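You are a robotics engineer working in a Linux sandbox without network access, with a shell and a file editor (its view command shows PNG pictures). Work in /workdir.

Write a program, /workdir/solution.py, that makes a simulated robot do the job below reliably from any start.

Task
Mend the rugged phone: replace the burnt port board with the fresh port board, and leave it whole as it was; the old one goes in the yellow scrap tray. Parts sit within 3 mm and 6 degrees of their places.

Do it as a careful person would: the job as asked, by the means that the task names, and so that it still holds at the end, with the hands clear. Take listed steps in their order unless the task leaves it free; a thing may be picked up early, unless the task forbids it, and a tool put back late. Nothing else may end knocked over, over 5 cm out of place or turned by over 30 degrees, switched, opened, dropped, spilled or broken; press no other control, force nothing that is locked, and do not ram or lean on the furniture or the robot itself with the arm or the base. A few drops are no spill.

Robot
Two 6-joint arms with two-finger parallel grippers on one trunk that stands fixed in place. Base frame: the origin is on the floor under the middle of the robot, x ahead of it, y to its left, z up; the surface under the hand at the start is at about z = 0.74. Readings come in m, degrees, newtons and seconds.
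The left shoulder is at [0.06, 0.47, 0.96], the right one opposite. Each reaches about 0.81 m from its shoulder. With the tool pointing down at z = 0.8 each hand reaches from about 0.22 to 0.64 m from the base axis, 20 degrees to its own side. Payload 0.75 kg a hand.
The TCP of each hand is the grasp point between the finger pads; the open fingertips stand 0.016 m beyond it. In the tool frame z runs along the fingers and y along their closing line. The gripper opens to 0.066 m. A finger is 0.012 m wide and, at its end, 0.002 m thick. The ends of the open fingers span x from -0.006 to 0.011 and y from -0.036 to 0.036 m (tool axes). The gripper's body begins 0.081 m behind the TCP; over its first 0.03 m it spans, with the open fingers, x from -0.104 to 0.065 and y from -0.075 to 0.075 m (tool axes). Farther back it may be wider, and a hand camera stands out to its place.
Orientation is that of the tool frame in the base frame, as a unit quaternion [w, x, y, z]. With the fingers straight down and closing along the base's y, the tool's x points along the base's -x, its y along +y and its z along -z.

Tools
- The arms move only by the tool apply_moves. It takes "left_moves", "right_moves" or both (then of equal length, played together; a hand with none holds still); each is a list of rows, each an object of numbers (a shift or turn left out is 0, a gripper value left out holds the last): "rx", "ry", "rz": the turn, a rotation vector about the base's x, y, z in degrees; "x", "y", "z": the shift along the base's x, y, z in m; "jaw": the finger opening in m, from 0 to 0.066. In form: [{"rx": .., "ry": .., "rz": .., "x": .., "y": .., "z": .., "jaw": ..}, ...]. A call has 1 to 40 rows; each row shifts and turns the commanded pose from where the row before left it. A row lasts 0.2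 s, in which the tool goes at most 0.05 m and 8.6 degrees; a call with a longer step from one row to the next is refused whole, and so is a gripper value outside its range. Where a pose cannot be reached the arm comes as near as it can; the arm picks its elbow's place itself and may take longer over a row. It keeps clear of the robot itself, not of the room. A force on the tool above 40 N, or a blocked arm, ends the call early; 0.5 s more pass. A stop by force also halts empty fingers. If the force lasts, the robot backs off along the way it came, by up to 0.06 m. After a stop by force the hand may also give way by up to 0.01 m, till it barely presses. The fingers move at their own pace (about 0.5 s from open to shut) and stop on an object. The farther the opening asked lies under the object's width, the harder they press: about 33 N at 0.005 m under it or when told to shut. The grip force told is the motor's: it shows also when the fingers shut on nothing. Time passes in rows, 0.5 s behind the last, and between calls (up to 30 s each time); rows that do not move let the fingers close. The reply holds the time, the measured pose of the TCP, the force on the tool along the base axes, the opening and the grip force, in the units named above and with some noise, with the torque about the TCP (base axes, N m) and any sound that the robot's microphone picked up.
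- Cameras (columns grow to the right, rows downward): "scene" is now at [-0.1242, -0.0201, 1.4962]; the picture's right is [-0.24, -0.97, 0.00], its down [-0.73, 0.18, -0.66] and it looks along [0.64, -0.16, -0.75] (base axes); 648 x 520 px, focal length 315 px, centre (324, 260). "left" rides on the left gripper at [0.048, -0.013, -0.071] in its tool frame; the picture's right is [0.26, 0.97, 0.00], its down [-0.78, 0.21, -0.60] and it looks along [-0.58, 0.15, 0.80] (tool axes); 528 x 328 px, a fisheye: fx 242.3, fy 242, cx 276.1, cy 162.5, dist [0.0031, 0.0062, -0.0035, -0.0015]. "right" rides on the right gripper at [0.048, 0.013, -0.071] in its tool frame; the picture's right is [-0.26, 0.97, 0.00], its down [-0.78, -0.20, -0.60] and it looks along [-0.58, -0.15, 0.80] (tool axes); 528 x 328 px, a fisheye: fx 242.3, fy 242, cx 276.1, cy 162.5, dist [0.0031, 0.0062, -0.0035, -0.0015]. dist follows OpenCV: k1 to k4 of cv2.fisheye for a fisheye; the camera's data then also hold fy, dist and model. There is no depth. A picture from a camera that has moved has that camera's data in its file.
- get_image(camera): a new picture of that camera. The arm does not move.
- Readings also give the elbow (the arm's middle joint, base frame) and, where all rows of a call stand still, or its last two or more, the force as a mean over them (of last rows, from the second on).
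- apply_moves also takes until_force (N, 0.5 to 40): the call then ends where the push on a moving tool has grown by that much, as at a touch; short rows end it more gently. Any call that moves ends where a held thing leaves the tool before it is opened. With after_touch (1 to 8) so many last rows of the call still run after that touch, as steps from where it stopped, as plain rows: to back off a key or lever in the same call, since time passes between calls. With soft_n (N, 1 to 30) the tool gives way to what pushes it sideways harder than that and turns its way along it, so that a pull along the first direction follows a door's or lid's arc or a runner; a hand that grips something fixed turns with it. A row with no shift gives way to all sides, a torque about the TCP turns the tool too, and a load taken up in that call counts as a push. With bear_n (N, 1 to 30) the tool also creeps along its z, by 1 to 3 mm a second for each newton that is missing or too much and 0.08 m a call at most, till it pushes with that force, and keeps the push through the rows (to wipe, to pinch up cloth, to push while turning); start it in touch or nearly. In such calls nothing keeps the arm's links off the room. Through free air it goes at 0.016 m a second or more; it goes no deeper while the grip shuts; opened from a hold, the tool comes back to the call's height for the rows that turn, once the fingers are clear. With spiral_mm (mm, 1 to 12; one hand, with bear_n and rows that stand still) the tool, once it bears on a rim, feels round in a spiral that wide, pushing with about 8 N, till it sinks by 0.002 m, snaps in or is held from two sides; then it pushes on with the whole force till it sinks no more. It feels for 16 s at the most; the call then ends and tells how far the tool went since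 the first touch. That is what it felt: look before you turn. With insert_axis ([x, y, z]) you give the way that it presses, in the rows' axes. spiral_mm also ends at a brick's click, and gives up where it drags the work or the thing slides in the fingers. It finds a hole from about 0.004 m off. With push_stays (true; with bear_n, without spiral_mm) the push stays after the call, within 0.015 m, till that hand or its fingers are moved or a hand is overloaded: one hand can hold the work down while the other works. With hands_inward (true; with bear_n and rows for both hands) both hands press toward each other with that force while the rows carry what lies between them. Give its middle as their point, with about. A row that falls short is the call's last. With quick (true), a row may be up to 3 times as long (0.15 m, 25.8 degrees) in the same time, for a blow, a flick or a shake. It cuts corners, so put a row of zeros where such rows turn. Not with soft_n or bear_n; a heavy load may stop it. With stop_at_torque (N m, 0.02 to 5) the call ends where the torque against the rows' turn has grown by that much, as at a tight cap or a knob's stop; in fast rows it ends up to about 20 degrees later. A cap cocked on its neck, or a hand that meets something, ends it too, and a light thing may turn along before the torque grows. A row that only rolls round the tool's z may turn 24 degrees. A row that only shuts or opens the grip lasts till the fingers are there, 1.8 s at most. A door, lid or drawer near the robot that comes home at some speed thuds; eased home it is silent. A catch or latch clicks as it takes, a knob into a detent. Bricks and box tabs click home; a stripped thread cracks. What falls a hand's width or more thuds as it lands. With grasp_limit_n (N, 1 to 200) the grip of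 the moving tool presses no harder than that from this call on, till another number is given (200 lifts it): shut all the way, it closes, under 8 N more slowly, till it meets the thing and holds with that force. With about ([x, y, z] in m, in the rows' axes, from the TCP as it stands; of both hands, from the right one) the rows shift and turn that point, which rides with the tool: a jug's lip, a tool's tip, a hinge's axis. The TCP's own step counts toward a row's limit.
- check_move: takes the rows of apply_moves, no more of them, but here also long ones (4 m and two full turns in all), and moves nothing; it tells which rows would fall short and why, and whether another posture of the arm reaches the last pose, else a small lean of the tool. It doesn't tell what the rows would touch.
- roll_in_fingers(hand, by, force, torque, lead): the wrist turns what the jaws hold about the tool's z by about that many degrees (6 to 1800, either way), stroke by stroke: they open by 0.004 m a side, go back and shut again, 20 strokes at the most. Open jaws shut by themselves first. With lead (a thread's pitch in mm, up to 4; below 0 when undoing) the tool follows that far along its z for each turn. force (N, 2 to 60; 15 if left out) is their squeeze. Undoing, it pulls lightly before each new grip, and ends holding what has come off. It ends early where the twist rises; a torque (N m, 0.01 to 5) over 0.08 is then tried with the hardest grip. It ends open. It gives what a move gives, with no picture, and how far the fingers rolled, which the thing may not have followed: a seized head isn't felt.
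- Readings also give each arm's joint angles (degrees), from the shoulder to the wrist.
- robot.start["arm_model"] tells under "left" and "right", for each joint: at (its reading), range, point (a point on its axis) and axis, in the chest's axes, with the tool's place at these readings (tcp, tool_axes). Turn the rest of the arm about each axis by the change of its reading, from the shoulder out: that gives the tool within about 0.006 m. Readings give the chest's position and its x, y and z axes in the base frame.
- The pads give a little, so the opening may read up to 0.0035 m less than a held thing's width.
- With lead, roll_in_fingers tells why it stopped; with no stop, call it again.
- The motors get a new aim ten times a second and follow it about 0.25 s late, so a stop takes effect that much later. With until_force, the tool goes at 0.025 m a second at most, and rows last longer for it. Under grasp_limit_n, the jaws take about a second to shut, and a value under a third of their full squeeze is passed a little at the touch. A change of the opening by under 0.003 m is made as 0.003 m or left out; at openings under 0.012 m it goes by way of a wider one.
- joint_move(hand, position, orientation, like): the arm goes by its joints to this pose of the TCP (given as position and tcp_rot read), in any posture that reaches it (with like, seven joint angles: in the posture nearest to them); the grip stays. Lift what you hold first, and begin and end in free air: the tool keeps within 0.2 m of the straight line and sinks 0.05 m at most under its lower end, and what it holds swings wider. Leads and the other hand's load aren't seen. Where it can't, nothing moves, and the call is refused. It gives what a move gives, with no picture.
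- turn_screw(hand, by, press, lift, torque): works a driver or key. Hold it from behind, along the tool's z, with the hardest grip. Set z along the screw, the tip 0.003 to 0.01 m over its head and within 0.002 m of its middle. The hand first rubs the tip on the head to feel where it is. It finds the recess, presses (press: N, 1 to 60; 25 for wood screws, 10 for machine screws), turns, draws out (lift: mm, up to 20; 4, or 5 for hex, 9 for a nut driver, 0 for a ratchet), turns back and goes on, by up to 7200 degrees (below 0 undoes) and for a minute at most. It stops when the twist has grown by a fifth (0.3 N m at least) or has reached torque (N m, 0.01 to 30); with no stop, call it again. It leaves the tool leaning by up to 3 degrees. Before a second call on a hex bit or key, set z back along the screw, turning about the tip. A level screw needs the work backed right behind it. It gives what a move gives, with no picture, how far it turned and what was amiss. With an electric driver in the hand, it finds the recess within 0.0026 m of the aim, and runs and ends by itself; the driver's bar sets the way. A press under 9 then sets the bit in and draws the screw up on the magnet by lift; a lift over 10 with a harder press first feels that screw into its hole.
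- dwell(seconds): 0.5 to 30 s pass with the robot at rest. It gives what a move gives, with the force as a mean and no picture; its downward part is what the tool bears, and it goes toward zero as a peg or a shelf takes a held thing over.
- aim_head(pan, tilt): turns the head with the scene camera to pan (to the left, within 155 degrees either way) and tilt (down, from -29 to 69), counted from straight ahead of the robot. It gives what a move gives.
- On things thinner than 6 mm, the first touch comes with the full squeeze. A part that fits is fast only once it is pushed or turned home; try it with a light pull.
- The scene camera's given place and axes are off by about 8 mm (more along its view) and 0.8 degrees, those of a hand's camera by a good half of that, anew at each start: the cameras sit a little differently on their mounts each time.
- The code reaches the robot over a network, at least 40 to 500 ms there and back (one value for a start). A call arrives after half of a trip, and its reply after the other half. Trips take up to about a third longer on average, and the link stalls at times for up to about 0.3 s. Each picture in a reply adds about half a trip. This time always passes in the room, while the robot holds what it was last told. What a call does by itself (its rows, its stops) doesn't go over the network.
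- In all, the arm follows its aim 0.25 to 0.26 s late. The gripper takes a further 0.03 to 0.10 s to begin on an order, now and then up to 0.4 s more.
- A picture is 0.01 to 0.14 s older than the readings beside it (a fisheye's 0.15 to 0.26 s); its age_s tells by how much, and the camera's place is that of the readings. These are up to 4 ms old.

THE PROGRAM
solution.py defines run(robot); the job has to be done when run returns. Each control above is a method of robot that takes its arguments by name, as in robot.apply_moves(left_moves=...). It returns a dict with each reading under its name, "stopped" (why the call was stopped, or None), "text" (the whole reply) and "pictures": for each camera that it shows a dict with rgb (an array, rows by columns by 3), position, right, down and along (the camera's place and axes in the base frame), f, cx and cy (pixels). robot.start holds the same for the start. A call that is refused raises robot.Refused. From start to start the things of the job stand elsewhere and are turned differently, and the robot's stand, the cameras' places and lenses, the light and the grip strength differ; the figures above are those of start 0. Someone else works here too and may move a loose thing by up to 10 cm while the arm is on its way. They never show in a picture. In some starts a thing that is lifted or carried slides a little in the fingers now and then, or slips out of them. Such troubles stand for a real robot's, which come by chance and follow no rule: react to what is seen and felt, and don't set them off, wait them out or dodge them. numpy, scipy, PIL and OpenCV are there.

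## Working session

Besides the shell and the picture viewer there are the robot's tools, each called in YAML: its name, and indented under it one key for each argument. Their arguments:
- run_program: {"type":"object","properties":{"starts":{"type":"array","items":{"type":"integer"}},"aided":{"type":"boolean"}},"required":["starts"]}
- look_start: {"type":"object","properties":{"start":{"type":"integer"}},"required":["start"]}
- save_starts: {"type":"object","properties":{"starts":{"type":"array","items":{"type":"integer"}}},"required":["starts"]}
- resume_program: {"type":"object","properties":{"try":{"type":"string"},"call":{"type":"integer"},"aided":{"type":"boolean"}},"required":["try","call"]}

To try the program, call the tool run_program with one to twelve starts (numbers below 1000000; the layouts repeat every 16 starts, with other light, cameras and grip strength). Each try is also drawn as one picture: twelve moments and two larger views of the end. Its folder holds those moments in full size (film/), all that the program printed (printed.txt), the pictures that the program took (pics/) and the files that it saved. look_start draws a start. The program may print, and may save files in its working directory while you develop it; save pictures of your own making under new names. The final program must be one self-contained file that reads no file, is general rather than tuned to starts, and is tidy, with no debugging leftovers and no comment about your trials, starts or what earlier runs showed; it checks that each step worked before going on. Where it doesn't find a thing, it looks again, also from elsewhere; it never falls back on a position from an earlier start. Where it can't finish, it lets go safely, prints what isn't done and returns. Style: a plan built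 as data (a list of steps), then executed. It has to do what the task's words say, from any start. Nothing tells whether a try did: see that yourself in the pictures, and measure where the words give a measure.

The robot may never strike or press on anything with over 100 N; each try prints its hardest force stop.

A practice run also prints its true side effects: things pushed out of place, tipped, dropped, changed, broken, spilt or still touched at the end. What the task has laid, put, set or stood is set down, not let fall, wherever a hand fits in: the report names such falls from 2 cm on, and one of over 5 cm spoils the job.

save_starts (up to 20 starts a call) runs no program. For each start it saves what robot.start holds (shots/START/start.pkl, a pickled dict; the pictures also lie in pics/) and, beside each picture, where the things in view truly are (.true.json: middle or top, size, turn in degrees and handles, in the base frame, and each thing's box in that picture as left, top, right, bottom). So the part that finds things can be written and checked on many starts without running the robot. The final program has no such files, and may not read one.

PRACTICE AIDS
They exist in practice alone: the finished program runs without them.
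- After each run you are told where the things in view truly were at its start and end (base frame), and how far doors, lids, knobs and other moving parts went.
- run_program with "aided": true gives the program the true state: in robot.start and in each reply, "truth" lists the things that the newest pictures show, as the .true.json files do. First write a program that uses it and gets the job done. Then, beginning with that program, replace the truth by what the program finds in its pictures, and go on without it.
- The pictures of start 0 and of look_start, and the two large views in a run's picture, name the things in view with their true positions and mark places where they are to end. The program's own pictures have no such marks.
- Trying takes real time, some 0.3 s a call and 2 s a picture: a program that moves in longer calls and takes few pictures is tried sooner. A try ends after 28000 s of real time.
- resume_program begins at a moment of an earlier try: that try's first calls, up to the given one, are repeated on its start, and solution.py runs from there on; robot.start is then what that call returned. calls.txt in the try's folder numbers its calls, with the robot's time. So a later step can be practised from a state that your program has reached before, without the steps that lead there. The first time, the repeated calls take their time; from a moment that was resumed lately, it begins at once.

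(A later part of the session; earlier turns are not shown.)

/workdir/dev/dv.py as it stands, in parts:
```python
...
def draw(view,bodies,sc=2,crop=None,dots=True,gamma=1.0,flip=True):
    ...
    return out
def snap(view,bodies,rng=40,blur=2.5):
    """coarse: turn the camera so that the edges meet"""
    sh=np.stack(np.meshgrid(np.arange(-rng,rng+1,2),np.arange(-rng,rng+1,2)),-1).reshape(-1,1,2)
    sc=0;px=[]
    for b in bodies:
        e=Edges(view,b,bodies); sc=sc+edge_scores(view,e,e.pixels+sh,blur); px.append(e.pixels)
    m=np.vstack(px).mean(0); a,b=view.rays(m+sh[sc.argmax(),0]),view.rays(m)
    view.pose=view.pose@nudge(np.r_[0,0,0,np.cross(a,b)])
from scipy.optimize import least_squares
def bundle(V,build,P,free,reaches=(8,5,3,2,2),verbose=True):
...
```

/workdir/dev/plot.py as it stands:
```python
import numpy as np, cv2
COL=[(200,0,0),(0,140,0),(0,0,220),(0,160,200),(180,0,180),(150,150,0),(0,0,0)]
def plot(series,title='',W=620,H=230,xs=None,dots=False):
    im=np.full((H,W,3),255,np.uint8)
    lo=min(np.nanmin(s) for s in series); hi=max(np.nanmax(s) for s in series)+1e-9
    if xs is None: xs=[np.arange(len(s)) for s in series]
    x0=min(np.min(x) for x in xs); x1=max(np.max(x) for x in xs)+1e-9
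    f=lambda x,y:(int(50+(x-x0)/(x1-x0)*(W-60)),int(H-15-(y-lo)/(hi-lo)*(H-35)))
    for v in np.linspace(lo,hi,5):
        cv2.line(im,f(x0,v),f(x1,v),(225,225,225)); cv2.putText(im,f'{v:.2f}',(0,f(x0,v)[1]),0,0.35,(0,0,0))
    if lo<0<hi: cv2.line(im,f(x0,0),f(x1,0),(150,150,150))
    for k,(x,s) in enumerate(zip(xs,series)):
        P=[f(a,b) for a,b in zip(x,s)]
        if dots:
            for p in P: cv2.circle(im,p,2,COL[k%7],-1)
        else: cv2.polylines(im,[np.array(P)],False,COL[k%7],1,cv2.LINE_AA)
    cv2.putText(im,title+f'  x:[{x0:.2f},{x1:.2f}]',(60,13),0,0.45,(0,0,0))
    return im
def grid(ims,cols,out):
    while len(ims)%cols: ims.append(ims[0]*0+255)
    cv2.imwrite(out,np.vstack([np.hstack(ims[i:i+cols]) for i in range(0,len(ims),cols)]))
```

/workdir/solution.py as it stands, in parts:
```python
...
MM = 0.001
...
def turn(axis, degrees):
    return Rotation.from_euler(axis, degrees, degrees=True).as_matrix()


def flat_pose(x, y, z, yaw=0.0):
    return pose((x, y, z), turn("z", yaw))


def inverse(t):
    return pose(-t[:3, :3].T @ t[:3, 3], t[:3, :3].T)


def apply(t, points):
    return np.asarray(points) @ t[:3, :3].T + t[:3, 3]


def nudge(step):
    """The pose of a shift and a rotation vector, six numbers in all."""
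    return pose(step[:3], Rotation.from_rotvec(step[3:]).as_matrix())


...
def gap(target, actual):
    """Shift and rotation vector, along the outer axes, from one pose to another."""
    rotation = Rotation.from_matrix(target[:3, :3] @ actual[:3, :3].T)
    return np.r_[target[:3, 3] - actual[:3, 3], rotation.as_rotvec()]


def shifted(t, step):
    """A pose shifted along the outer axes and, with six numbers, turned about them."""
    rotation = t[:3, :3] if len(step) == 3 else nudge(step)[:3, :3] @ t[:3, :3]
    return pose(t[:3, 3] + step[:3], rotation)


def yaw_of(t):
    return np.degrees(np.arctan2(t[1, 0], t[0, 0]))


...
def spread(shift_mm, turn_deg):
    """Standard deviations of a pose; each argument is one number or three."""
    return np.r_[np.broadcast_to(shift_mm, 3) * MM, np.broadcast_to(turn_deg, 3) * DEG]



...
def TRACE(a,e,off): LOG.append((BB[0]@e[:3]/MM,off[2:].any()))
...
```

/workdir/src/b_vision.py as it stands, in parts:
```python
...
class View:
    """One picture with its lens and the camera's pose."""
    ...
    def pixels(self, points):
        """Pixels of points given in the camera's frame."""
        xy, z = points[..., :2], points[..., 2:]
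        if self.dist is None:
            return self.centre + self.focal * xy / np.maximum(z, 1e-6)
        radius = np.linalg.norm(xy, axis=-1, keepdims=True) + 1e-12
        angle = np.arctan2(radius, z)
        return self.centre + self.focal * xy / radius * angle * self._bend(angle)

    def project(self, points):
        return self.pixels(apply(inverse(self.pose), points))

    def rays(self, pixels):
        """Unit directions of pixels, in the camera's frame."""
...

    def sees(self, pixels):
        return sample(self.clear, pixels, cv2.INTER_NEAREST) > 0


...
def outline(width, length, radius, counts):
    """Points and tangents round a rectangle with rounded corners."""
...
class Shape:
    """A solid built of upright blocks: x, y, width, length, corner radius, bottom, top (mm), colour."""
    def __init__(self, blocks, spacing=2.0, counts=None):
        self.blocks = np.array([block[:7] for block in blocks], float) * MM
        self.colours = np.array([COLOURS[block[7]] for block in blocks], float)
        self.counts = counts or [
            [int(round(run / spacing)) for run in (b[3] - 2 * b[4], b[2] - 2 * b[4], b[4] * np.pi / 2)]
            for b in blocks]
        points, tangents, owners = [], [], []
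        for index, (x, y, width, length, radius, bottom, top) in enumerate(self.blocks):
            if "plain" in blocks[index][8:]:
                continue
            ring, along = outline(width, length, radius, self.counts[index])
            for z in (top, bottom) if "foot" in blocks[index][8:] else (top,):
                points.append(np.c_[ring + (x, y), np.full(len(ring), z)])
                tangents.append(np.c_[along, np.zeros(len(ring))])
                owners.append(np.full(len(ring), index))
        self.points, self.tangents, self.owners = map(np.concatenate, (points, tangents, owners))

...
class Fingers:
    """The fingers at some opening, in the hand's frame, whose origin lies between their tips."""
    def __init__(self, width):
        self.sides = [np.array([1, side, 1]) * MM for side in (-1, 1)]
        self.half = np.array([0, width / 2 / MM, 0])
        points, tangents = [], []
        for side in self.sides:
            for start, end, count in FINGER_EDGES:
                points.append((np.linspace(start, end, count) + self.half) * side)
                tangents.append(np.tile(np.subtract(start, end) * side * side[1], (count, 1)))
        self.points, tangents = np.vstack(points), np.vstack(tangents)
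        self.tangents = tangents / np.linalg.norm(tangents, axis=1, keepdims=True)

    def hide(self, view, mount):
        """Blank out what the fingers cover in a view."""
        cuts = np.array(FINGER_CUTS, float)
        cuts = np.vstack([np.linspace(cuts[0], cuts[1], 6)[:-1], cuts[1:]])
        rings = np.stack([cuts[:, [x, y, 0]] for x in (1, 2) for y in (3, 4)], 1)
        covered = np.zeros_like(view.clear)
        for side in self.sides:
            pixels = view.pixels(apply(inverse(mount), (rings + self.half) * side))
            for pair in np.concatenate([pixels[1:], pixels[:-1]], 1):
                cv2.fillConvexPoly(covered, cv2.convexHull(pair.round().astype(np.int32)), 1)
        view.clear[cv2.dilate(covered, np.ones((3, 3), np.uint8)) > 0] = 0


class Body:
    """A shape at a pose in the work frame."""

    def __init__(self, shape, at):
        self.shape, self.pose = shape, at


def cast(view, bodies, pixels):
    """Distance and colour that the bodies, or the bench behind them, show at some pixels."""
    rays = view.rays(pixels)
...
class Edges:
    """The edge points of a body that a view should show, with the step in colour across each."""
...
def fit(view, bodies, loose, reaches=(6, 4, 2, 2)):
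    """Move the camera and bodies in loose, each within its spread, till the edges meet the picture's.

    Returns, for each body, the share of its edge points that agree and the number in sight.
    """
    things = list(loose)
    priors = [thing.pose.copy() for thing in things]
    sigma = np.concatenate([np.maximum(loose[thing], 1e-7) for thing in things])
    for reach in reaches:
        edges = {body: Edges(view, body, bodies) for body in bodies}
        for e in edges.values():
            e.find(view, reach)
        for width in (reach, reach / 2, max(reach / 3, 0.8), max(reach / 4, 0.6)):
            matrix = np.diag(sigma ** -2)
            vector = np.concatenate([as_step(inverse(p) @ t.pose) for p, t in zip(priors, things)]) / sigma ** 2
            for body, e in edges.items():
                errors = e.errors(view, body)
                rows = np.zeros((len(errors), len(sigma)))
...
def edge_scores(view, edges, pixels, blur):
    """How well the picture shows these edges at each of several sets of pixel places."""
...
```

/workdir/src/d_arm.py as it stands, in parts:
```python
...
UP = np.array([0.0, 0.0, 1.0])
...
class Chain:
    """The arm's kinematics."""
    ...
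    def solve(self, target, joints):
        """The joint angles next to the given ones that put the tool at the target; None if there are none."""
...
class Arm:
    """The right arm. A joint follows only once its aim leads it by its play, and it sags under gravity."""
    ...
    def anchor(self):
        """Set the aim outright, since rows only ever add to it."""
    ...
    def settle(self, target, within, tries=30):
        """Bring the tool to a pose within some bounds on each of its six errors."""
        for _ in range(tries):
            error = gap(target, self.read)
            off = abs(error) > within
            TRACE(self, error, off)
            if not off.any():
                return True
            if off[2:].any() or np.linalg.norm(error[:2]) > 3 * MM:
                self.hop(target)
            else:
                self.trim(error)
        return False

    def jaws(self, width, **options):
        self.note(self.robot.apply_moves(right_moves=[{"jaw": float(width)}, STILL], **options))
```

```bash
cd /workdir; python3 - <<'E'
s=open('src/b_vision.py').read()
s=s.replace('''    def sees(self, pixels):
''','''    def hide(self, solids):
        """Blank out what some convex solids cover, each given by its corners."""
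        covered = np.zeros_like(self.clear)
        for corners in solids:
            cv2.fillConvexPoly(covered, cv2.convexHull(self.project(corners).round().astype(np.int32)), 1)
        self.clear = self.clear * (1 - cv2.dilate(covered, np.ones((3, 3), np.uint8)))

    def sees(self, pixels):
''')
a=s.index('    def hide(self, view, mount):'); b=s.index('class Body:')
s=s[:a]+'''        cuts = np.array(FINGER_CUTS, float)
        cuts = np.vstack([np.linspace(cuts[0], cuts[1], 6)[:-1], cuts[1:]])
        rings = np.stack([cuts[:, [x, y, 0]] for x in (1, 2) for y in (3, 4)], 1) + half
        self.solids = [pair * side for side in sides for pair in np.concatenate([rings[1:], rings[:-1]], 1)]


'''+s[b:]
s=s.replace("        self.sides = [np.array([1, side, 1]) * MM for side in (-1, 1)]\n        self.half = np.array([0, width / 2 / MM, 0])\n","        sides, half = [np.array([1, side, 1]) * MM for side in (-1, 1)], np.array([0, width / 2 / MM, 0])\n").replace("in self.sides:","in sides:").replace("+ self.half)","+ half)").replace("keepdims=True)\n\n        cuts","keepdims=True)\n        cuts")
s=s.replace('''        points, tangents, owners = [], [], []
''','''        points, tangents, self.solids = [], [], []
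''').replace('''            if "plain" in blocks[index][8:]:
                continue
            ring, along = outline(width, length, radius, self.counts[index])
''','''            ring, along = outline(width, length, radius, self.counts[index])
            self.solids.append(np.vstack([np.c_[ring + (x, y), np.full(len(ring), z)] for z in (top, bottom)]))
            if "plain" in blocks[index][8:]:
                continue
''').replace('''                owners.append(np.full(len(ring), index))
        self.points, self.tangents, self.owners = map(np.concatenate, (points, tangents, owners))''','''        self.points, self.tangents = np.vstack(points), np.vstack(tangents)''')
s=s.replace('''        self.shape, self.pose = shape, at
''','''        self.shape, self.pose = shape, at

    def solids(self):
        return [apply(self.pose, corners) for corners in self.shape.solids]
''')
s=s.replace("edges = {body: Edges(view, body, bodies) for body in bodies}","edges = {body: Edges(view, body, bodies) for body in bodies if view in loose or body in loose}")
s+='''

def snap(view, bodies, reach):
    """Turn the camera by up to some pixels, till the bodies' edges roughly meet the picture's."""
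    shifts = np.stack(np.meshgrid(*[np.arange(-reach, reach + 1, 2)] * 2), -1).reshape(-1, 1, 2)
    edges = [Edges(view, body, bodies) for body in bodies]
    scores = sum(edge_scores(view, e, e.pixels + shifts, 2.0) for e in edges)
    if scores.max() > 0:
        middle = np.vstack([e.pixels for e in edges]).mean(0)
        axis = np.cross(view.rays(middle + shifts[scores.argmax(), 0]), view.rays(middle))
        view.pose = view.pose @ nudge(np.r_[0, 0, 0, axis])


def scan(view, body, bodies, steps):
    """Move a body by that of some steps, in its own frame, after which its edges show best."""
    edges = Edges(view, body, bodies)
    turns = Rotation.from_rotvec(steps[:, 3:]).as_matrix()
    points = np.einsum("kij,nj->kni", turns, edges.points) + steps[:, None, :3]
    scores = edge_scores(view, edges, view.pixels(apply(inverse(view.pose) @ body.pose, points)), 1.5)
    body.pose = body.pose @ nudge(steps[scores.argmax()])


def lattice(*axes):
    """All steps with these shifts (mm) and turns (degrees); each of the six is given as its reach and stride."""
    values = [np.arange(-int(axis[0] / axis[1]), int(axis[0] / axis[1]) + 1) * axis[1] if axis else [0] for axis in axes]
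    return np.stack(np.meshgrid(*values), -1).reshape(-1, 6) * spread(1, 1)
'''
open('src/b_vision.py','w').write(s)
d=open('dev/dv.py').read()
a=d.index('def snap('); b=d.index('from scipy.optimize')
open('dev/dv.py','w').write(d[:a]+d[b:])
s=open('src/d_arm.py').read()
s=s.replace("            TRACE(self, error, off)\n","")
open('src/d_arm.py','w').write(s)
E
cat > src/c_model.py <<'E'


DARK_LEVEL = 15.0
LENS_CIRCLE = 262
SIDE_SHADE = 0.5
FAINT_STEP = 0.16
EDGE_NOISE = 1.0
COLOUR_WEIGHT = np.eye(3) - 0.5 / 3
BENCH_Z = 0.74
COLOURS = {"bench": (120, 150, 130), "blue": (60, 80, 130), "black": (45, 47, 48), "orange": (200, 105, 45),
           "steel": (175, 180, 180), "green": (25, 95, 50), "gold": (190, 150, 60), "rest": (165, 165, 160),
           "yellow": (170, 145, 20), "floor": (125, 130, 135), "label": (175, 180, 170), "band": (45, 135, 80),
           "flex": (200, 125, 50), "brown": (45, 36, 25), "foil": (100, 103, 98)}


def disc(x, y, size, bottom, top, colour):
    return (x, y, size, size, size / 2, bottom, top, colour)


def board(base, metal):
    return [(0, 0, 56, 20, 1, 0, 1.2, base, "foot"), (14.4, -1.75, 18.8, 11.9, 0.5, 1.2, 7.85, metal),
            (-0.15, 6.5, 8.7, 7, 0.5, 1.2, 3.8, metal)]


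HOLDER = [(0, 0, 116, 200, 6.5, 0, 10, "blue", "foot")] + [disc(x, y, 6, 10, 10.5, "steel") for x in (-51, 51) for y in (-93, 93)]
PHONE = ([(0, 0, 76, 160, 7, 0, 7, "black", "foot"), (0, 19.05, 70.3, 114.3, 3, 7, 7.05, "floor"),
          (0, -61.1, 75.6, 37.6, 7, 7, 18.6, "black"), (6.05, -61.1, 46.3, 22.2, 5.5, 18.6, 19.7, "orange")]
         + [disc(x, -61.1, 11.75, 19.7, 20.5, "steel") for x in (4.05, 19.1)]
         + [disc(x, -61.1, 7.65, 20.5, 20.55, "black") for x in (4.05, 19.1)]
         + [disc(x, y, 3.55, 18.6, 18.9, "steel") for x in (-31.15, 31.15) for y in (-48.1, -73.2)])
COVER = [(0, 0, 76, 122, 6, 0, 13.5, "orange", "foot"), (0, -7.8, 23, 51, 3.3, 13.5, 22.3, "black", "foot")]
BATTERY = [(0, -11.9, 48, 76.2, 2, 0, 9.6, "foil", "plain"), (0, -11.9, 48.2, 76.3, 2.1, 9.6, 9.65, "label"),
           (0, 22.15, 48.2, 8.25, 0.2, 9.65, 9.7, "band"), (-16, 37.25, 12.3, 26.6, 0.3, 9.8, 10.4, "flex")]
SPEAKER = [(0, 0, 22, 20, 2.6, 0, 7.65, "black"), (0, 0, 16.3, 14.2, 3.3, 7.65, 8, "steel")]
REST = [(0, 0, 90, 60, 5.4, 0, 3.8, "rest")]
TRAY = [(0, 0, 110, 90, 8, 0, 25, "yellow", "foot")]
FINGER_EDGES = [((-5.8, 0.06, -2.16), (-29.55, 6.63, -66), 30), ((3.5, -0.05, 0), (-3.5, -0.13, -0.05), 8),
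                ((11.71, 17.73, -36), (5.04, 2.23, -1.44), 24)]
FINGER_CUTS = [(0, -5, 5, 0, 1.6), (-55, -25.5, 15.4, 5.5, 26.3), (-62, -28, 23, 6.2, 26), (-66, -30, 24.7, 6.6, 26),
               (-71, -31.5, 24, 7, 26), (-76, -32, 20, 7.5, 26), (-92, -32, 20, 8, 26)]
MOUNT = nudge(np.array([42.7, 11.0, -83.0, -25.68, -33.36, 100.83]) * spread(1, 1))
TIPS = pose((4.3 * MM, 0, 15 * MM))
E
cat > dev/hx.py <<'E'

# ---- exploration hand
import pickle
np.set_printoptions(precision=2, suppress=True, linewidth=200)
def tool(yaw=0,pitch=0): return turn('z',yaw)@turn('y',-pitch)@np.diag([-1.,1,-1])
FLAT=spread((1,1,0),(0,0,1))
def mm(t): return np.r_[t[:3,3]/MM,Rotation.from_matrix(t[:3,:3]).as_rotvec(degrees=True)]
class Hand:
    def __init__(self,robot,things):
        self.robot,self.arm,self.things=robot,Arm(robot),things
        self.mount,self.correction,self.held,self.grip=MOUNT,np.zeros(6),None,None
        self.log=[]
    @property
    def pose(self): return shifted(self.arm.read@TIPS,self.correction)
    def reading(self,target): return shifted(target,-self.correction)@inverse(TIPS)
    def glide(self,*targets,**kw): self.arm.glide(*map(self.reading,targets),**kw)
    def settle(self,target,within,tries=30): return self.arm.settle(self.reading(target),within,tries)
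    def picture(self):
        r=self.robot.get_image(camera='right'); v=View(r['pictures']['right']); v.truth=r.get('truth'); v.pic=r['pictures']['right']; return v
    def calibrate(self):
        view,fingers=self.picture(),Body(Fingers(self.arm.width),inverse(MOUNT)); view.pose=np.eye(4)
        scan(view,fingers,[],lattice((12,1),(8,1),(12,1.5),0,0,0))
        view.pose,fingers.pose=inverse(fingers.pose),np.eye(4)
        q=fit(view,[fingers],{view:spread(3,0.5)},(5,3,2))[fingers]; self.mount=view.pose
        print('mount',gap(self.mount,MOUNT)/spread(1,1),q)
    def look(self,tag='',reach=10,cam=spread(4,1.5),show=(),hold=spread((0.7,0.7,0.5),1.0)):
        view=self.picture(); view.pose=self.pose@self.mount; view.hide(Body(Fingers(self.arm.width),self.pose).solids())
        bodies=[b for b in self.things.values() if b is not self.held]; clear=view.clear; old=self.correction
        if self.held:
            self.held.pose=self.pose@self.grip
            fit(view,bodies+[self.held],{self.held:hold},(5,3)); self.grip=inverse(self.pose)@self.held.pose
            view.hide(self.held.solids())
        snap(view,bodies,reach)
        q=fit(view,bodies,{view:cam,**{b:FLAT for n,b in self.things.items() if n!='holder' and b is not self.held}},(6,4,2,2))
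        self.correction=gap(view.pose@inverse(self.mount),self.arm.read@TIPS); view.clear=clear
        if self.held:
            self.held.pose=self.pose@self.grip
            q.update(fit(view,bodies+[self.held],{self.held:hold},(2,2))); self.grip=inverse(self.pose)@self.held.pose
        ph=inverse(self.things['phone'].pose)
        print(f'{self.arm.time:.0f}',tag,'tips',mm(ph@self.pose)[:3],'dcorr',(self.correction-old)/spread(1,1),' '.join(f'{n}:{q[b][0]:.2f}/{q[b][1]}' for n,b in self.things.items() if q[b][1]>10))
        for n in show: print('    ',n,mm(ph@self.things[n].pose))
        if self.held: print('     in hand',mm(inverse(self.grip))[:3],'at',mm(ph@self.held.pose))
        self.log.append(dict(tag=tag,pic=view.pic,pose=view.pose,clear=clear,truth=view.truth,things={n:b.pose.copy() for n,b in self.things.items()},read=self.arm.read,width=self.arm.width,mount=self.mount,correction=self.correction,held=[n for n,b in self.things.items() if b is self.held],grip=self.grip))
        return view
    def save(self): pickle.dump(self.log,open('looks.pkl','wb'))
def shapes():
    return dict(holder=HOLDER,phone=PHONE,burnt=board('brown','brown'),speaker=SPEAKER,battery=BATTERY,cover=COVER,fresh=board('green','steel'),rest=REST,tray=TRAY)
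def restore(robot,path=None,index=-1):
    robot.start['arm_model']=pickle.load(open('/workdir/shots/0/start.pkl','rb'))['arm_model']
    L=pickle.load(open(path,'rb'))[index]
    T={n:Body(Shape(b),L['things'][n]) for n,b in shapes().items() if n in L['things']}
    h=Hand(robot,T); h.mount=L['mount']; h.correction=L['correction']
    if L['held']: h.held=T[L['held'][0]]; h.grip=L['grip']
    return h
GRASP=dict(battery=(pose((0,-12*MM,2.8*MM),tool(90,0)),0.048,0.060,9.7),speaker=(pose((0,0,4.2*MM),tool(0,12)),0.020,0.028,8),
  burnt=(pose((13.4*MM,-1.75*MM,4*MM),tool(0,16)),0.012,0.019,8),cover=(pose((0,-7.8*MM,15.7*MM),tool(90,0)),0.023,0.04,22.3))
GRASP['fresh']=GRASP['burnt']
def up(t,h): return shifted(t,UP*h*MM)
def pick(h,name,lift=30):
    b=h.things[name]; g,width,opening,top=GRASP[name]; over=top-g[2,3]/MM
    h.glide(up(b.pose@g,over+30)); h.arm.jaws(opening); h.look('above '+name,show=[name])
    h.glide(up(b.pose@g,over+5)); h.look('hover',show=[name]); h.settle(up(b.pose@g,over+4),spread((1,1,2),1.5))
    h.glide(b.pose@g); h.look('down',show=[name]); ok=h.settle(b.pose@g,spread((1,1,0.8),1.5),8); h.look('settled',show=[name]); print(ok,gap(b.pose@g,h.pose)/spread(1,1))
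    h.arm.jaws(0); print('width',h.arm.width,h.arm.force); h.look('shut',show=[name])
    h.held=b; h.grip=inverse(h.pose)@b.pose; h.look('held')
    h.glide(up(h.pose,12),stride=0.005); print(h.arm.force,h.arm.heard); h.look('lifted'); h.glide(up(h.pose,lift)); h.look('high')
def park(h,at,opening):
    t=at@inverse(h.grip); h.glide(up(t,40)); h.look('over spot'); t=at@inverse(h.grip); h.glide(up(t,6)); h.look('low'); h.glide(up(at@inverse(h.grip),0)); h.look('set')
    h.arm.jaws(opening); b=h.held; b.pose=flat_pose(*b.pose[:2,3],at[2,3],yaw_of(b.pose)); h.held=None; h.look('open'); h.glide(up(h.pose,45)); h.look('off')
E
cat > dev/e18.py <<'E'
def run(robot):
    robot.start['arm_model']=pickle.load(open('/workdir/shots/0/start.pkl','rb'))['arm_model']
    H=flat_pose(0.5,-0.135,0.74); Ph=H@pose((0,0,0.01))
    at=dict(holder=H,phone=Ph,burnt=Ph@pose((0,0.062,0.007)),speaker=Ph@pose((-0.0163,0.062,0.0085)),battery=Ph@pose((0,0.018,0.007)),cover=flat_pose(0.5366,-0.3076,0.74,-87.6),
       fresh=flat_pose(0.3596,-0.0704,0.752,29.5),rest=flat_pose(0.3596,-0.0704,0.74,29.5),tray=flat_pose(0.3474,-0.207,0.74))
    h=Hand(robot,{n:Body(Shape(b),at[n]) for n,b in shapes().items()})
    try:
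        h.arm.anchor(); h.correction=np.array([-3,4.2,0,2.6,-1.3,-5.9])*spread(1,1); h.calibrate()
        h.glide(up(h.pose,30))
        pick(h,'battery'); park(h,flat_pose(0.60,-0.20,0.74,-25),0.06)
        pick(h,'speaker'); park(h,flat_pose(0.415,-0.10,0.74,0),0.032)
    finally: h.save()
E
cat src/{a_geom,c_model,b_vision,d_arm}.py dev/hx.py dev/e18.py > solution.py; tail -3 runs/010_start0/calls.txt
cat > /tmp/reach.py <<'E'
exec(open('/workdir/solution.py').read())
st=pickle.load(open('/workdir/shots/0/start.pkl','rb')); C=Chain(st); q0=np.radians([40,50,55,0,75,0])
def q(T):
    j=C.solve(T@inverse(TIPS),q0); return None if j is None else np.degrees(j).round(0)
for n,p in (('battery',flat_pose(0.60,-0.20,0.74,-25)),('battery',flat_pose(0.5,-0.117,0.757)),('speaker',flat_pose(0.484,-0.073,0.758)),('burnt',flat_pose(0.5,-0.073,0.757)),('burnt',flat_pose(0.55,-0.123,0.757)),('speaker',flat_pose(0.534,-0.123,0.758))):
    print(n,[q(up(p@GRASP[n][0],z)) for z in (0,40)])
E
python3 /tmp/reach.py
```

```text
72 88.7 s apply_moves
73 88.7 s get_image
74 88.9 s get_image
battery [array([ 26.,  70.,  30.,  -0.,  80., -39.]), array([ 26.,  67.,  28.,  -0.,  85., -39.])]
battery [array([ 38.,  55.,  56.,  -0.,  69., -52.]), array([ 38.,  52.,  55.,  -0.,  73., -52.])]
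speaker [array([ 46.,  53.,  60., -10.,  59.,  51.]), array([ 46.,  50.,  59., -10.,  63.,  50.])]
burnt [array([ 45.,  56.,  55., -13.,  58.,  51.]), array([ 45.,  52.,  54., -13.,  62.,  50.])]
burnt [array([ 38.,  57.,  53., -11.,  58.,  43.]), array([ 38.,  54.,  52., -11.,  62.,  42.])]
speaker [array([39., 54., 58., -9., 59., 43.]), array([39., 51., 57., -8., 63., 42.])]
```

```bash
cd /workdir; cat >> /tmp/reach.py <<'E'
print()
for P in ((0.514,-0.075),(0.564,-0.125),(0.484,-0.073)):
  for yaw,pitch in ((0,0),(0,5),(0,8),(0,12),(0,16),(90,0),(90,10)):
    print(P,yaw,pitch,[q(pose((*P,0.761+z),tool(yaw,pitch))) for z in (0,0.02,0.04)])
for p in ((0.60,-0.22),(0.6,-0.25),(0.42,-0.12),(0.42,-0.28)):
    print(p,[q(up(flat_pose(*p,0.74,-25)@GRASP['battery'][0],z)) for z in (0,50)])
E
python3 /tmp/reach.py | tail -25
```

```text
(0.514, -0.075) 0 0 [array([41., 75., 16.,  0., 89., 41.]), None, None]
(0.514, -0.075) 0 5 [array([42., 65., 36., -3., 75., 43.]), array([42., 63., 36., -3., 77., 43.]), array([42., 62., 34., -3., 80., 42.])]
(0.514, -0.075) 0 8 [array([43., 62., 43., -6., 70., 44.]), array([43., 60., 42., -6., 72., 44.]), array([43., 59., 41., -6., 74., 44.])]
(0.514, -0.075) 0 12 [array([44., 59., 50., -9., 63., 47.]), array([44., 57., 49., -9., 66., 47.]), array([44., 55., 48., -9., 68., 46.])]
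(0.514, -0.075) 0 16 [array([ 45.,  56.,  55., -13.,  58.,  51.]), array([ 45.,  54.,  55., -13.,  60.,  50.]), array([ 45.,  52.,  54., -13.,  62.,  49.])]
(0.514, -0.075) 90 0 [array([ 41.,  74.,  18.,  -0.,  88., -49.]), array([ 41.,  74.,  13.,  -0.,  92., -49.]), None]
(0.514, -0.075) 90 10 [array([ 39.,  61.,  44.,   8.,  69., -54.]), array([ 39.,  59.,  44.,   8.,  71., -54.]), array([ 39.,  58.,  43.,   8.,  73., -53.])]
(0.564, -0.125) 0 0 [None, None, None]
(0.564, -0.125) 0 5 [array([35., 69., 28., -3., 79., 36.]), array([35., 68., 27., -3., 81., 35.]), array([35., 67., 25., -3., 84., 35.])]
(0.564, -0.125) 0 8 [array([36., 64., 37., -5., 72., 37.]), array([36., 63., 37., -5., 74., 37.]), array([36., 62., 35., -5., 77., 37.])]
(0.564, -0.125) 0 12 [array([37., 60., 46., -8., 64., 39.]), array([37., 59., 46., -8., 66., 39.]), array([37., 57., 45., -8., 69., 39.])]
(0.564, -0.125) 0 16 [array([ 38.,  57.,  53., -11.,  58.,  43.]), array([ 38.,  55.,  53., -11.,  60.,  42.]), array([ 38.,  54.,  52., -11.,  62.,  42.])]
(0.564, -0.125) 90 0 [None, None, None]
(0.564, -0.125) 90 10 [array([ 32.,  66.,  35.,   9.,  74., -60.]), array([ 32.,  64.,  34.,   9.,  77., -60.]), array([ 32.,  63.,  33.,   9.,  79., -60.])]
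(0.484, -0.073) 0 0 [array([43., 62., 42.,  0., 76., 43.]), array([43., 60., 41.,  0., 78., 43.]), array([43., 59., 40.,  0., 81., 43.])]
(0.484, -0.073) 0 5 [array([44., 58., 50., -4., 68., 45.]), array([44., 56., 50., -4., 70., 45.]), array([44., 54., 49., -4., 73., 45.])]
(0.484, -0.073) 0 8 [array([45., 56., 55., -6., 64., 47.]), array([45., 54., 54., -6., 66., 47.]), array([45., 52., 54., -6., 69., 47.])]
(0.484, -0.073) 0 12 [array([ 46.,  53.,  60., -10.,  59.,  51.]), array([ 46.,  52.,  59., -10.,  61.,  50.]), array([ 46.,  50.,  59., -10.,  63.,  50.])]
(0.484, -0.073) 0 16 [array([ 47.,  52.,  64., -14.,  54.,  55.]), array([ 47.,  50.,  64., -14.,  56.,  54.]), array([ 47.,  48.,  63., -14.,  59.,  53.])]
(0.484, -0.073) 90 0 [array([ 43.,  62.,  42.,  -0.,  76., -47.]), array([ 43.,  60.,  41.,  -0.,  78., -47.]), array([ 43.,  59.,  40.,  -0.,  81., -47.])]
(0.484, -0.073) 90 10 [array([ 41.,  55.,  57.,   9.,  62., -53.]), array([ 41.,  53.,  56.,   8.,  64., -53.]), array([ 41.,  51.,  55.,   8.,  67., -52.])]
(0.6, -0.22) [array([ 24.,  66.,  38.,  -0.,  76., -41.]), array([ 24.,  62.,  36.,  -0.,  82., -41.])]
(0.6, -0.25) [array([ 22.,  62.,  46.,  -0.,  72., -43.]), array([ 22.,  57.,  45.,  -0.,  78., -43.])]
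(0.42, -0.12) [array([ 44.,  44.,  82.,  -0.,  54., -21.]), array([ 44.,  39.,  81.,  -0.,  60., -21.])]
(0.42, -0.28) [array([ 27.,  31., 108.,  -0.,  41., -38.]), array([ 27.,  24., 108.,  -0.,  48., -38.])]
```

```bash
cd /workdir; sed -i 's/flat_pose(0.60,-0.20,0.74,-25)/flat_pose(0.39,-0.295,0.74,-90)/; s/flat_pose(0.415,-0.10,0.74,0)/flat_pose(0.405,-0.125,0.74,0)/' dev/e18.py; cat src/{a_geom,c_model,b_vision,d_arm}.py dev/hx.py dev/e18.py > solution.py; head -3 runs/010_start0/calls.txt; wc -l runs/010_start0/calls.txt
```

```text
1 2.6 s apply_moves
2 4.3 s apply_moves
3 5.5 s apply_moves
74 runs/010_start0/calls.txt
```

resume_program:
  try: "010_start0"
  call: 74
  aided: true

```text
start 0: the program crashed; ended at 90 s after 2 calls; force stops 0; side effects: none; picture: runs/022_start0/film.png
truly, at the start (base frame, m): fresh port board middle [0.36, -0.071, 0.756], turned -150.0 degrees; orange back cover middle [0.5, -0.116, 0.768], turned 180.0 degrees; yellow scrap tray top [0.35, -0.205, 0.744], turned -180.0 degrees; leaflet middle [0.529, -0.468, 0.873], turned 174.0 degrees; yellow scrap tray middle [0.35, -0.205, 0.752], turned -180.0 degrees; rugged phone middle [0.5, -0.135, 0.759], turned 180.0 degrees; board rest middle [0.36, -0.071, 0.746], turned -150.0 degrees
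truly, at the end (base frame, m): fresh port board middle [0.36, -0.071, 0.756], turned -150.0 degrees; speaker module middle [0.484, -0.073, 0.762], turned -180.0 degrees; large battery middle [0.5, -0.117, 0.762], turned 180.0 degrees; orange back cover middle [0.534, -0.31, 0.751], turned 90.0 degrees; burnt port board middle [0.5, -0.073, 0.761], turned -180.0 degrees; yellow scrap tray top [0.35, -0.205, 0.744], turned -180.0 degrees; rugged phone middle [0.5, -0.135, 0.759], turned -180.0 degrees; board rest middle [0.36, -0.071, 0.746], turned -150.0 degrees; yellow scrap tray middle [0.35, -0.205, 0.752], turned -180.0 degrees; yellow plug middle [0.822, -0.133, 0.745], turned -180.0 degrees; yellow lead middle [0.85, -0.042, 0.743]; leaflet middle [0.529, -0.468, 0.873], turned 174.0 degrees; yellow plug middle [0.878, -0.133, 0.745], turned 180.0 degrees
mount [ 3.03  2.2  -5.62  0.08  0.01 -0.32] (np.float64(0.9596774193548387), 124)
Traceback (most recent call last):
  File "solution.py", line 669, in run
    h.glide(up(h.pose,30))
    ~~~~~~~^^^^^^^^^^^^^^^
  File "solution.py", line 607, in glide
    def glide(self,*targets,**kw): self.arm.glide(*map(self.reading,targets),**kw)
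                                   ~~~~~~~~~~~~~~^^^^^^^^^^^^^^^^^^^^^^^^^^^^^^^^^
  File "solution.py", line 544, in glide
    path = self.path(self.read, targets, stride)
  File "solution.py", line 538, in path
    raise Trouble("a pose is out of reach")
<run_path>.Trouble: a pose is out of reach
```

```bash
cd /workdir; sed -i 's/h.glide(up(h.pose,30))$/h.glide(shifted(h.pose,np.array([-0.02,-0.02,0.025])))/; s/flat_pose(0.5366,-0.3076,0.74,-87.6)/flat_pose(0.534,-0.310,0.74,-90)/' dev/e18.py; cat src/{a_geom,c_model,b_vision,d_arm}.py dev/hx.py dev/e18.py > solution.py; grep -n glide dev/e18.py
```

```text
9:        h.glide(shifted(h.pose,np.array([-0.02,-0.02,0.025])))
```

resume_program:
  try: "010_start0"
  call: 74
  aided: true

```text
start 0: the program ran to its end; ended at 164 s after 68 calls; force stops 0; side effects: none; picture: runs/023_start0/film.png
truly, at the start (base frame, m): fresh port board middle [0.36, -0.071, 0.756], turned -150.0 degrees; orange back cover middle [0.5, -0.116, 0.768], turned 180.0 degrees; yellow scrap tray top [0.35, -0.205, 0.744], turned -180.0 degrees; leaflet middle [0.529, -0.468, 0.873], turned 174.0 degrees; yellow scrap tray middle [0.35, -0.205, 0.752], turned -180.0 degrees; rugged phone middle [0.5, -0.135, 0.759], turned 180.0 degrees; board rest middle [0.36, -0.071, 0.746], turned -150.0 degrees
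truly, at the end (base frame, m): fresh port board middle [0.36, -0.071, 0.756], turned -150.0 degrees; speaker module middle [0.406, -0.125, 0.744], turned -179.0 degrees; large battery middle [0.391, -0.294, 0.745], turned 90.0 degrees; orange back cover middle [0.534, -0.31, 0.751], turned 90.0 degrees; burnt port board middle [0.5, -0.073, 0.761], turned 180.0 degrees; yellow scrap tray top [0.35, -0.205, 0.744], turned -180.0 degrees; board rest middle [0.36, -0.071, 0.746], turned -150.0 degrees; rugged phone middle [0.5, -0.135, 0.759], turned -180.0 degrees; yellow scrap tray middle [0.35, -0.205, 0.752], turned -180.0 degrees; leaflet middle [0.529, -0.468, 0.873], turned 174.0 degrees; yellow plug middle [0.822, -0.133, 0.745], turned -180.0 degrees
5    0.    -0.    -0.04]
147 settled tips [-15.32  62.58  12.29] dcorr [ 0.   -0.02  0.11  0.04  0.06  0.03] holder:0.84/279 phone:0.91/447 burnt:0.61/126 speaker:0.84/68 cover:0.99/181
     speaker [-15.45  61.95   8.5    0.    -0.    -0.02]
True [-0.13 -0.63  0.41 -0.12  0.04 -0.09]
width 0.0188 [-3.8 -4.2 -0.1]
149 shut tips [-15.43  61.85  13.45] dcorr [ 0.08 -0.04 -0.03  0.04 -0.07  0.11] holder:0.83/272 phone:0.93/427 burnt:0.56/59 speaker:0.96/51 cover:0.99/204
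     speaker [-15.33  61.64   8.5    0.    -0.    -0.16]
149 held tips [-15.49  61.86  13.56] dcorr [-0.01 -0.    0.1   0.02  0.04 -0.  ] holder:0.83/272 phone:0.92/427 burnt:0.59/59 speaker:0.96/51 cover:0.99/203
     in hand [-0.1   0.2   4.92] at [-15.38  61.65   8.64  -0.11  -0.19  -0.28]
[ 5.7  6.1 -1.4] []
152 lifted tips [-16.25  62.28  23.04] dcorr [ 0.2   0.37  0.03 -0.   -0.   -0.04] holder:0.86/270 phone:0.94/477 burnt:0.51/51 speaker:0.98/51 cover:0.98/291 tray:0.64/14
     in hand [-0.09  0.2   4.93] at [-16.17  62.07  18.11  -0.12   0.1   -0.5 ]
154 high tips [-16.75  62.28  53.95] dcorr [ 0.19  0.66 -0.23  0.1  -0.31  0.06] holder:0.93/267 phone:0.96/551 burnt:0.58/55 speaker:0.98/51 battery:0.88/25 cover:0.95/349 tray:0.58/60
     in hand [-0.11  0.21  4.93] at [-16.65  62.06  49.02  -0.04  -0.02  -0.45]
156 over spot tips [-94.76  12.48  35.66] dcorr [-1.01 -0.97  0.09 -0.2   0.35 -0.28] holder:0.96/194 phone:0.92/119 speaker:0.98/51 battery:0.94/150 cover:0.99/82 fresh:0.98/47 rest:1.00/62 tray:0.57/135
     in hand [-0.07  0.21  4.93] at [-94.71  12.27  30.73  -0.08   0.17  -0.46]
158 low tips [-94.65  13.     0.67] dcorr [-0.34  1.04  0.   -0.29  0.12 -0.31] holder:0.94/87 phone:0.83/131 speaker:0.96/51 battery:0.95/106 fresh:0.86/70 rest:1.00/71 tray:0.64/133
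     in hand [-0.09  0.19  4.93] at [-94.56  12.78  -4.27  -0.3    0.02  -0.27]
160 set tips [-95.23  12.2   -3.11] dcorr [-0.25  0.32  0.22 -0.11  0.03 -0.08] holder:0.98/44 phone:0.82/126 speaker:0.96/51 battery:0.88/94 fresh:0.86/72 rest:1.00/72 tray:0.66/127
     in hand [-0.1   0.2   4.96] at [-95.12  12.01  -8.06   0.1   -0.15  -0.06]
162 open tips [-95.62  12.22  -3.02] dcorr [-0.06  0.1   0.05 -0.02 -0.04  0.03] holder:0.98/51 phone:0.85/233 speaker:0.88/68 battery:0.85/94 fresh:0.86/73 rest:0.99/74 tray:0.61/120
164 off tips [-94.19  12.38  44.41] dcorr [ 0.92 -0.36  0.03  0.42 -0.01  0.23] holder:0.96/254 phone:0.98/216 speaker:0.97/68 battery:0.93/178 cover:0.95/86 fresh:1.00/51 rest:0.98/59 tray:0.59/133
```

```bash
cd /workdir; cut -c1-200 runs/023_start0/printed.txt | head -48; cat >> dev/dv.py <<'E'
def looks(run):
    out=[]
    for L in pickle.load(open(glob.glob(f'/workdir/runs/{run}_*/looks.pkl')[0] if len(run)<=3 else f'/workdir/runs/{run}/looks.pkl','rb')):
        v=View(L['pic']); v.pose=L['pose']; v.clear=L['clear']; v.L=L; v.tag=L['tag']; out.append(v)
    return out
def tile(ims,cols,name='s1'):
    H=max(i.shape[0] for i in ims); W=max(i.shape[1] for i in ims)
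    ims=[cv2.copyMakeBorder(i,0,H-i.shape[0],0,W-i.shape[1],0) for i in ims]
    while len(ims)%cols: ims.append(ims[0]*0)
    cv2.imwrite(f'/workdir/pics/{name}.png',np.vstack([np.hstack(ims[i:i+cols]) for i in range(0,len(ims),cols)]))
def label(im,t): cv2.putText(im,str(t),(4,16),0,0.55,(255,255,0),1); return im
E
cat > /tmp/o.py <<'E'
exec(open('/workdir/dev/dv.py').read())
V=looks('023'); print([(i,v.tag) for i,v in enumerate(V)])
tile([label(draw(V[i],[],1.5,gamma=0.6),V[i].tag) for i in (3,7,13,16,18,20)],2)
E
python3 /tmp/o.py
```

```text
mount [ 3.03  2.2  -5.61  0.07  0.01 -0.32] (np.float64(0.967741935483871), 124)
98 above battery tips [-1.42  5.96 44.78] dcorr [-0.19  0.21 -0.53 -0.23  0.12 -0.33] holder:0.97/176 phone:0.84/343 burnt:0.74/89 speaker:0.85/46 battery:0.78/206 fresh:0.76/49 rest:1.00/71 tray:0.75
     battery [ 0.02 17.9   7.   -0.   -0.   -0.24]
100 hover tips [-0.28  6.91 19.58] dcorr [ 0.04  0.11 -0.07 -0.02  0.07 -0.1 ] holder:0.98/165 phone:0.83/311 burnt:0.73/63 speaker:0.85/46 battery:0.84/206 fresh:0.75/20 rest:1.00/51 tray:0.63/19
     battery [-0.05 18.01  7.    0.   -0.   -0.23]
102 down tips [ 0.91  7.47 11.77] dcorr [ 0.09  0.1   0.07  0.01  0.1  -0.08] holder:0.99/159 phone:0.81/291 burnt:0.59/51 speaker:0.88/48 battery:0.82/206 rest:0.98/41 tray:0.29/14
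     battery [-0.01 18.    7.    0.   -0.   -0.24]
113 settled tips [-1.22  5.49 10.41] dcorr [-0.13 -0.36 -0.38 -0.06 -0.1   0.01] holder:0.98/163 phone:0.82/291 burnt:0.65/54 speaker:0.87/47 battery:0.83/206 rest:1.00/44 tray:0.50/18
     battery [-0.05 17.98  7.    0.   -0.   -0.19]
False [ 1.13  0.49 -0.61  0.15 -0.19 -0.1 ]
width 0.0471 [-6.5 -4.3  0.6]
115 shut tips [ 0.24  5.91 12.38] dcorr [0.03 0.15 0.15 0.09 0.05 0.01] holder:1.00/143 phone:0.81/253 burnt:0.64/56 speaker:0.89/46 battery:0.67/189 rest:0.98/56 tray:0.41/17
     battery [ 0.22 19.64  7.    0.   -0.    0.  ]
115 held tips [ 0.24  5.92 12.46] dcorr [-0.04 -0.03  0.08  0.02 -0.    0.02] holder:1.00/144 phone:0.81/239 burnt:0.67/52 speaker:0.82/34 battery:0.88/189 rest:0.98/56 tray:0.53/17
     in hand [ -0.12 -12.29   4.07] at [ 0.37 18.23  8.45  0.29 -0.35  0.05]
[ 5.6  4.4 -1.6] []
118 lifted tips [-1.22  5.09 22.19] dcorr [ 0.21  0.12  0.21  0.01  0.   -0.02] holder:0.99/138 phone:0.83/261 burnt:0.68/28 speaker:0.84/19 battery:0.86/188 fresh:0.73/22 rest:1.00/59 tray:0.65/23
     in hand [ -0.09 -11.5    3.64] at [-1.15 16.66 18.78  1.13 -0.17  0.15]
120 high tips [-2.81  4.05 50.45] dcorr [-0.16  0.26 -0.2  -0.13  0.04  0.09] holder:0.99/119 phone:0.91/128 battery:0.85/188 fresh:0.76/66 rest:1.00/78 tray:0.72/40
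     in hand [  0.43 -11.26   2.91] at [-3.15 15.28 47.45 -0.44 -0.19 -0.4 ]
124 over spot tips [-116.58 -160.83   35.14] dcorr [ 1.6  -1.88  1.46  0.12 -0.62 -0.13] holder:0.99/97 battery:0.96/175 cover:0.98/283 tray:0.79/117
     in hand [ -0.1  -12.27   4.05] at [-104.22 -160.76   31.36    1.39   -0.62  -89.34]
126 low tips [-121.91 -160.5    -1.37] dcorr [ 0.01  0.18 -0.79 -0.61 -0.22 -0.18] battery:0.98/189 cover:0.98/343 tray:0.37/46
     in hand [ -0.12 -12.28   4.14] at [-109.63 -160.72   -5.5    -0.41   -0.47  -90.25]
127 set tips [-122.48 -159.05   -5.59] dcorr [ 0.03 -0.04  0.01 -0.09  0.04 -0.1 ] battery:0.97/189 cover:0.99/343 tray:0.35/43
     in hand [ -0.12 -12.29   4.12] at [-110.18 -159.18   -9.67    0.12   -0.19  -90.03]
129 open tips [-122.04 -158.97   -5.96] dcorr [ 0.43 -0.   -0.44 -0.14 -0.07 -0.25] holder:0.75/91 battery:0.98/206 cover:0.99/343 tray:0.35/40
131 off tips [-120.2  -158.31   42.15] dcorr [-0.63 -0.26  0.64  0.63  0.1   0.23] holder:0.87/178 battery:0.95/206 cover:0.99/343 rest:0.15/13 tray:0.71/115
135 above speaker tips [-15.8   65.67  49.23] dcorr [-1.37  2.51  0.25  1.35  0.7   0.71] holder:0.92/268 phone:0.93/587 burnt:0.76/111 speaker:0.84/68 battery:0.77/13 cover:0.93/333 tray:0.78/32
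     speaker [-15.71  61.97   8.5    0.    -0.     0.11]
137 hover tips [-16.22  59.35  19.93] dcorr [-0.06 -0.11 -0.24  0.08 -0.04 -0.01] holder:0.85/275 phone:0.92/461 burnt:0.80/113 speaker:0.90/68 cover:0.99/243 tray:0.64/11
     speaker [-15.6   61.91   8.5    0.    -0.     0.01]
147 down tips [-15.27  62.57  12.18] dcorr [-0.1  -0.1   0.02  0.06  0.12 -0.  ] holder:0.85/279 phone:0.90/445 burnt:0.60/126 speaker:0.87/68 cover:0.99/181
     speaker [-15.46  61.97   8.5    0.    -0.    -0.04]
147 settled tips [-15.32  62.58  12.29] dcorr [ 0.   -0.02  0.11  0.04  0.06  0.03] holder:0.84/279 phone:0.91/447 burnt:0.61/126 speaker:0.84/68 cover:0.99/181
     speaker [-15.45  61.95   8.5    0.    -0.    -0.02]
True [-0.13 -0.63  0.41 -0.12  0.04 -0.09]
width 0.0188 [-3.8 -4.2 -0.1]
149 shut tips [-15.43  61.85  13.45] dcorr [ 0.08 -0.04 -0.03  0.04 -0.07  0.11] holder:0.83/272 phone:0.93/427 burnt:0.56/59 speaker:0.96/51 cover:0.99/204
     speaker [-15.33  61.64   8.5    0.    -0.    -0.16]
149 held tips [-15.49  61.86  13.56] dcorr [-0.01 -0.    0.1   0.02  0.04 -0.  ] holder:0.83/272 phone:0.92/427 burnt:0.59/59 speaker:0.96/51 cover:0.99/203
     in hand [-0.1   0.2   4.92] at [-15.38  61.65   8.64  -0.11  -0.19  -0.28]
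[ 5.7  6.1 -1.4] []
152 lifted tips [-16.25  62.28  23.04] dcorr [ 0.2   0.37  0.03 -0.   -0.   -0.04] holder:0.86/270 phone:0.94/477 burnt:0.51/51 speaker:0.98/51 cover:0.98/291 tray:0.64/14
     in hand [-0.09  0.2   4.93] at [-16.17  62.07  18.11  -0.12   0.1   -0.5 ]
154 high tips [-16.75  62.28  53.95] dcorr [ 0.19  0.66 -0.23  0.1  -0.31  0.06] holder:0.93/267 phone:0.96/551 burnt:0.58/55 speaker:0.98/51 battery:0.88/25 cover:0.95/349 tray:0.58/60
     in hand [-0.11  0.21  4.93] at [-16.65  62.06  49.02  -0.04  -0.02  -0.45]
156 over spot tips [-94.76  12.48  35.66] dcorr [-1.01 -0.97  0.09 -0.2   0.35 -0.28] holder:0.96/194 phone:0.92/119 speaker:0.98/51 battery:0.94/150 cover:0.99/82 fresh:0.98/47 rest:1.00/62 tray:0.57
[(0, 'above battery'), (1, 'hover'), (2, 'down'), (3, 'settled'), (4, 'shut'), (5, 'held'), (6, 'lifted'), (7, 'high'), (8, 'over spot'), (9, 'low'), (10, 'set'), (11, 'open'), (12, 'off'), (13, 'above speaker'), (14, 'hover'), (15, 'down'), (16, 'settled'), (17, 'shut'), (18, 'held'), (19, 'lifted'), (20, 'high'), (21, 'over spot'), (22, 'low'), (23, 'set'), (24, 'open'), (25, 'off')]
```

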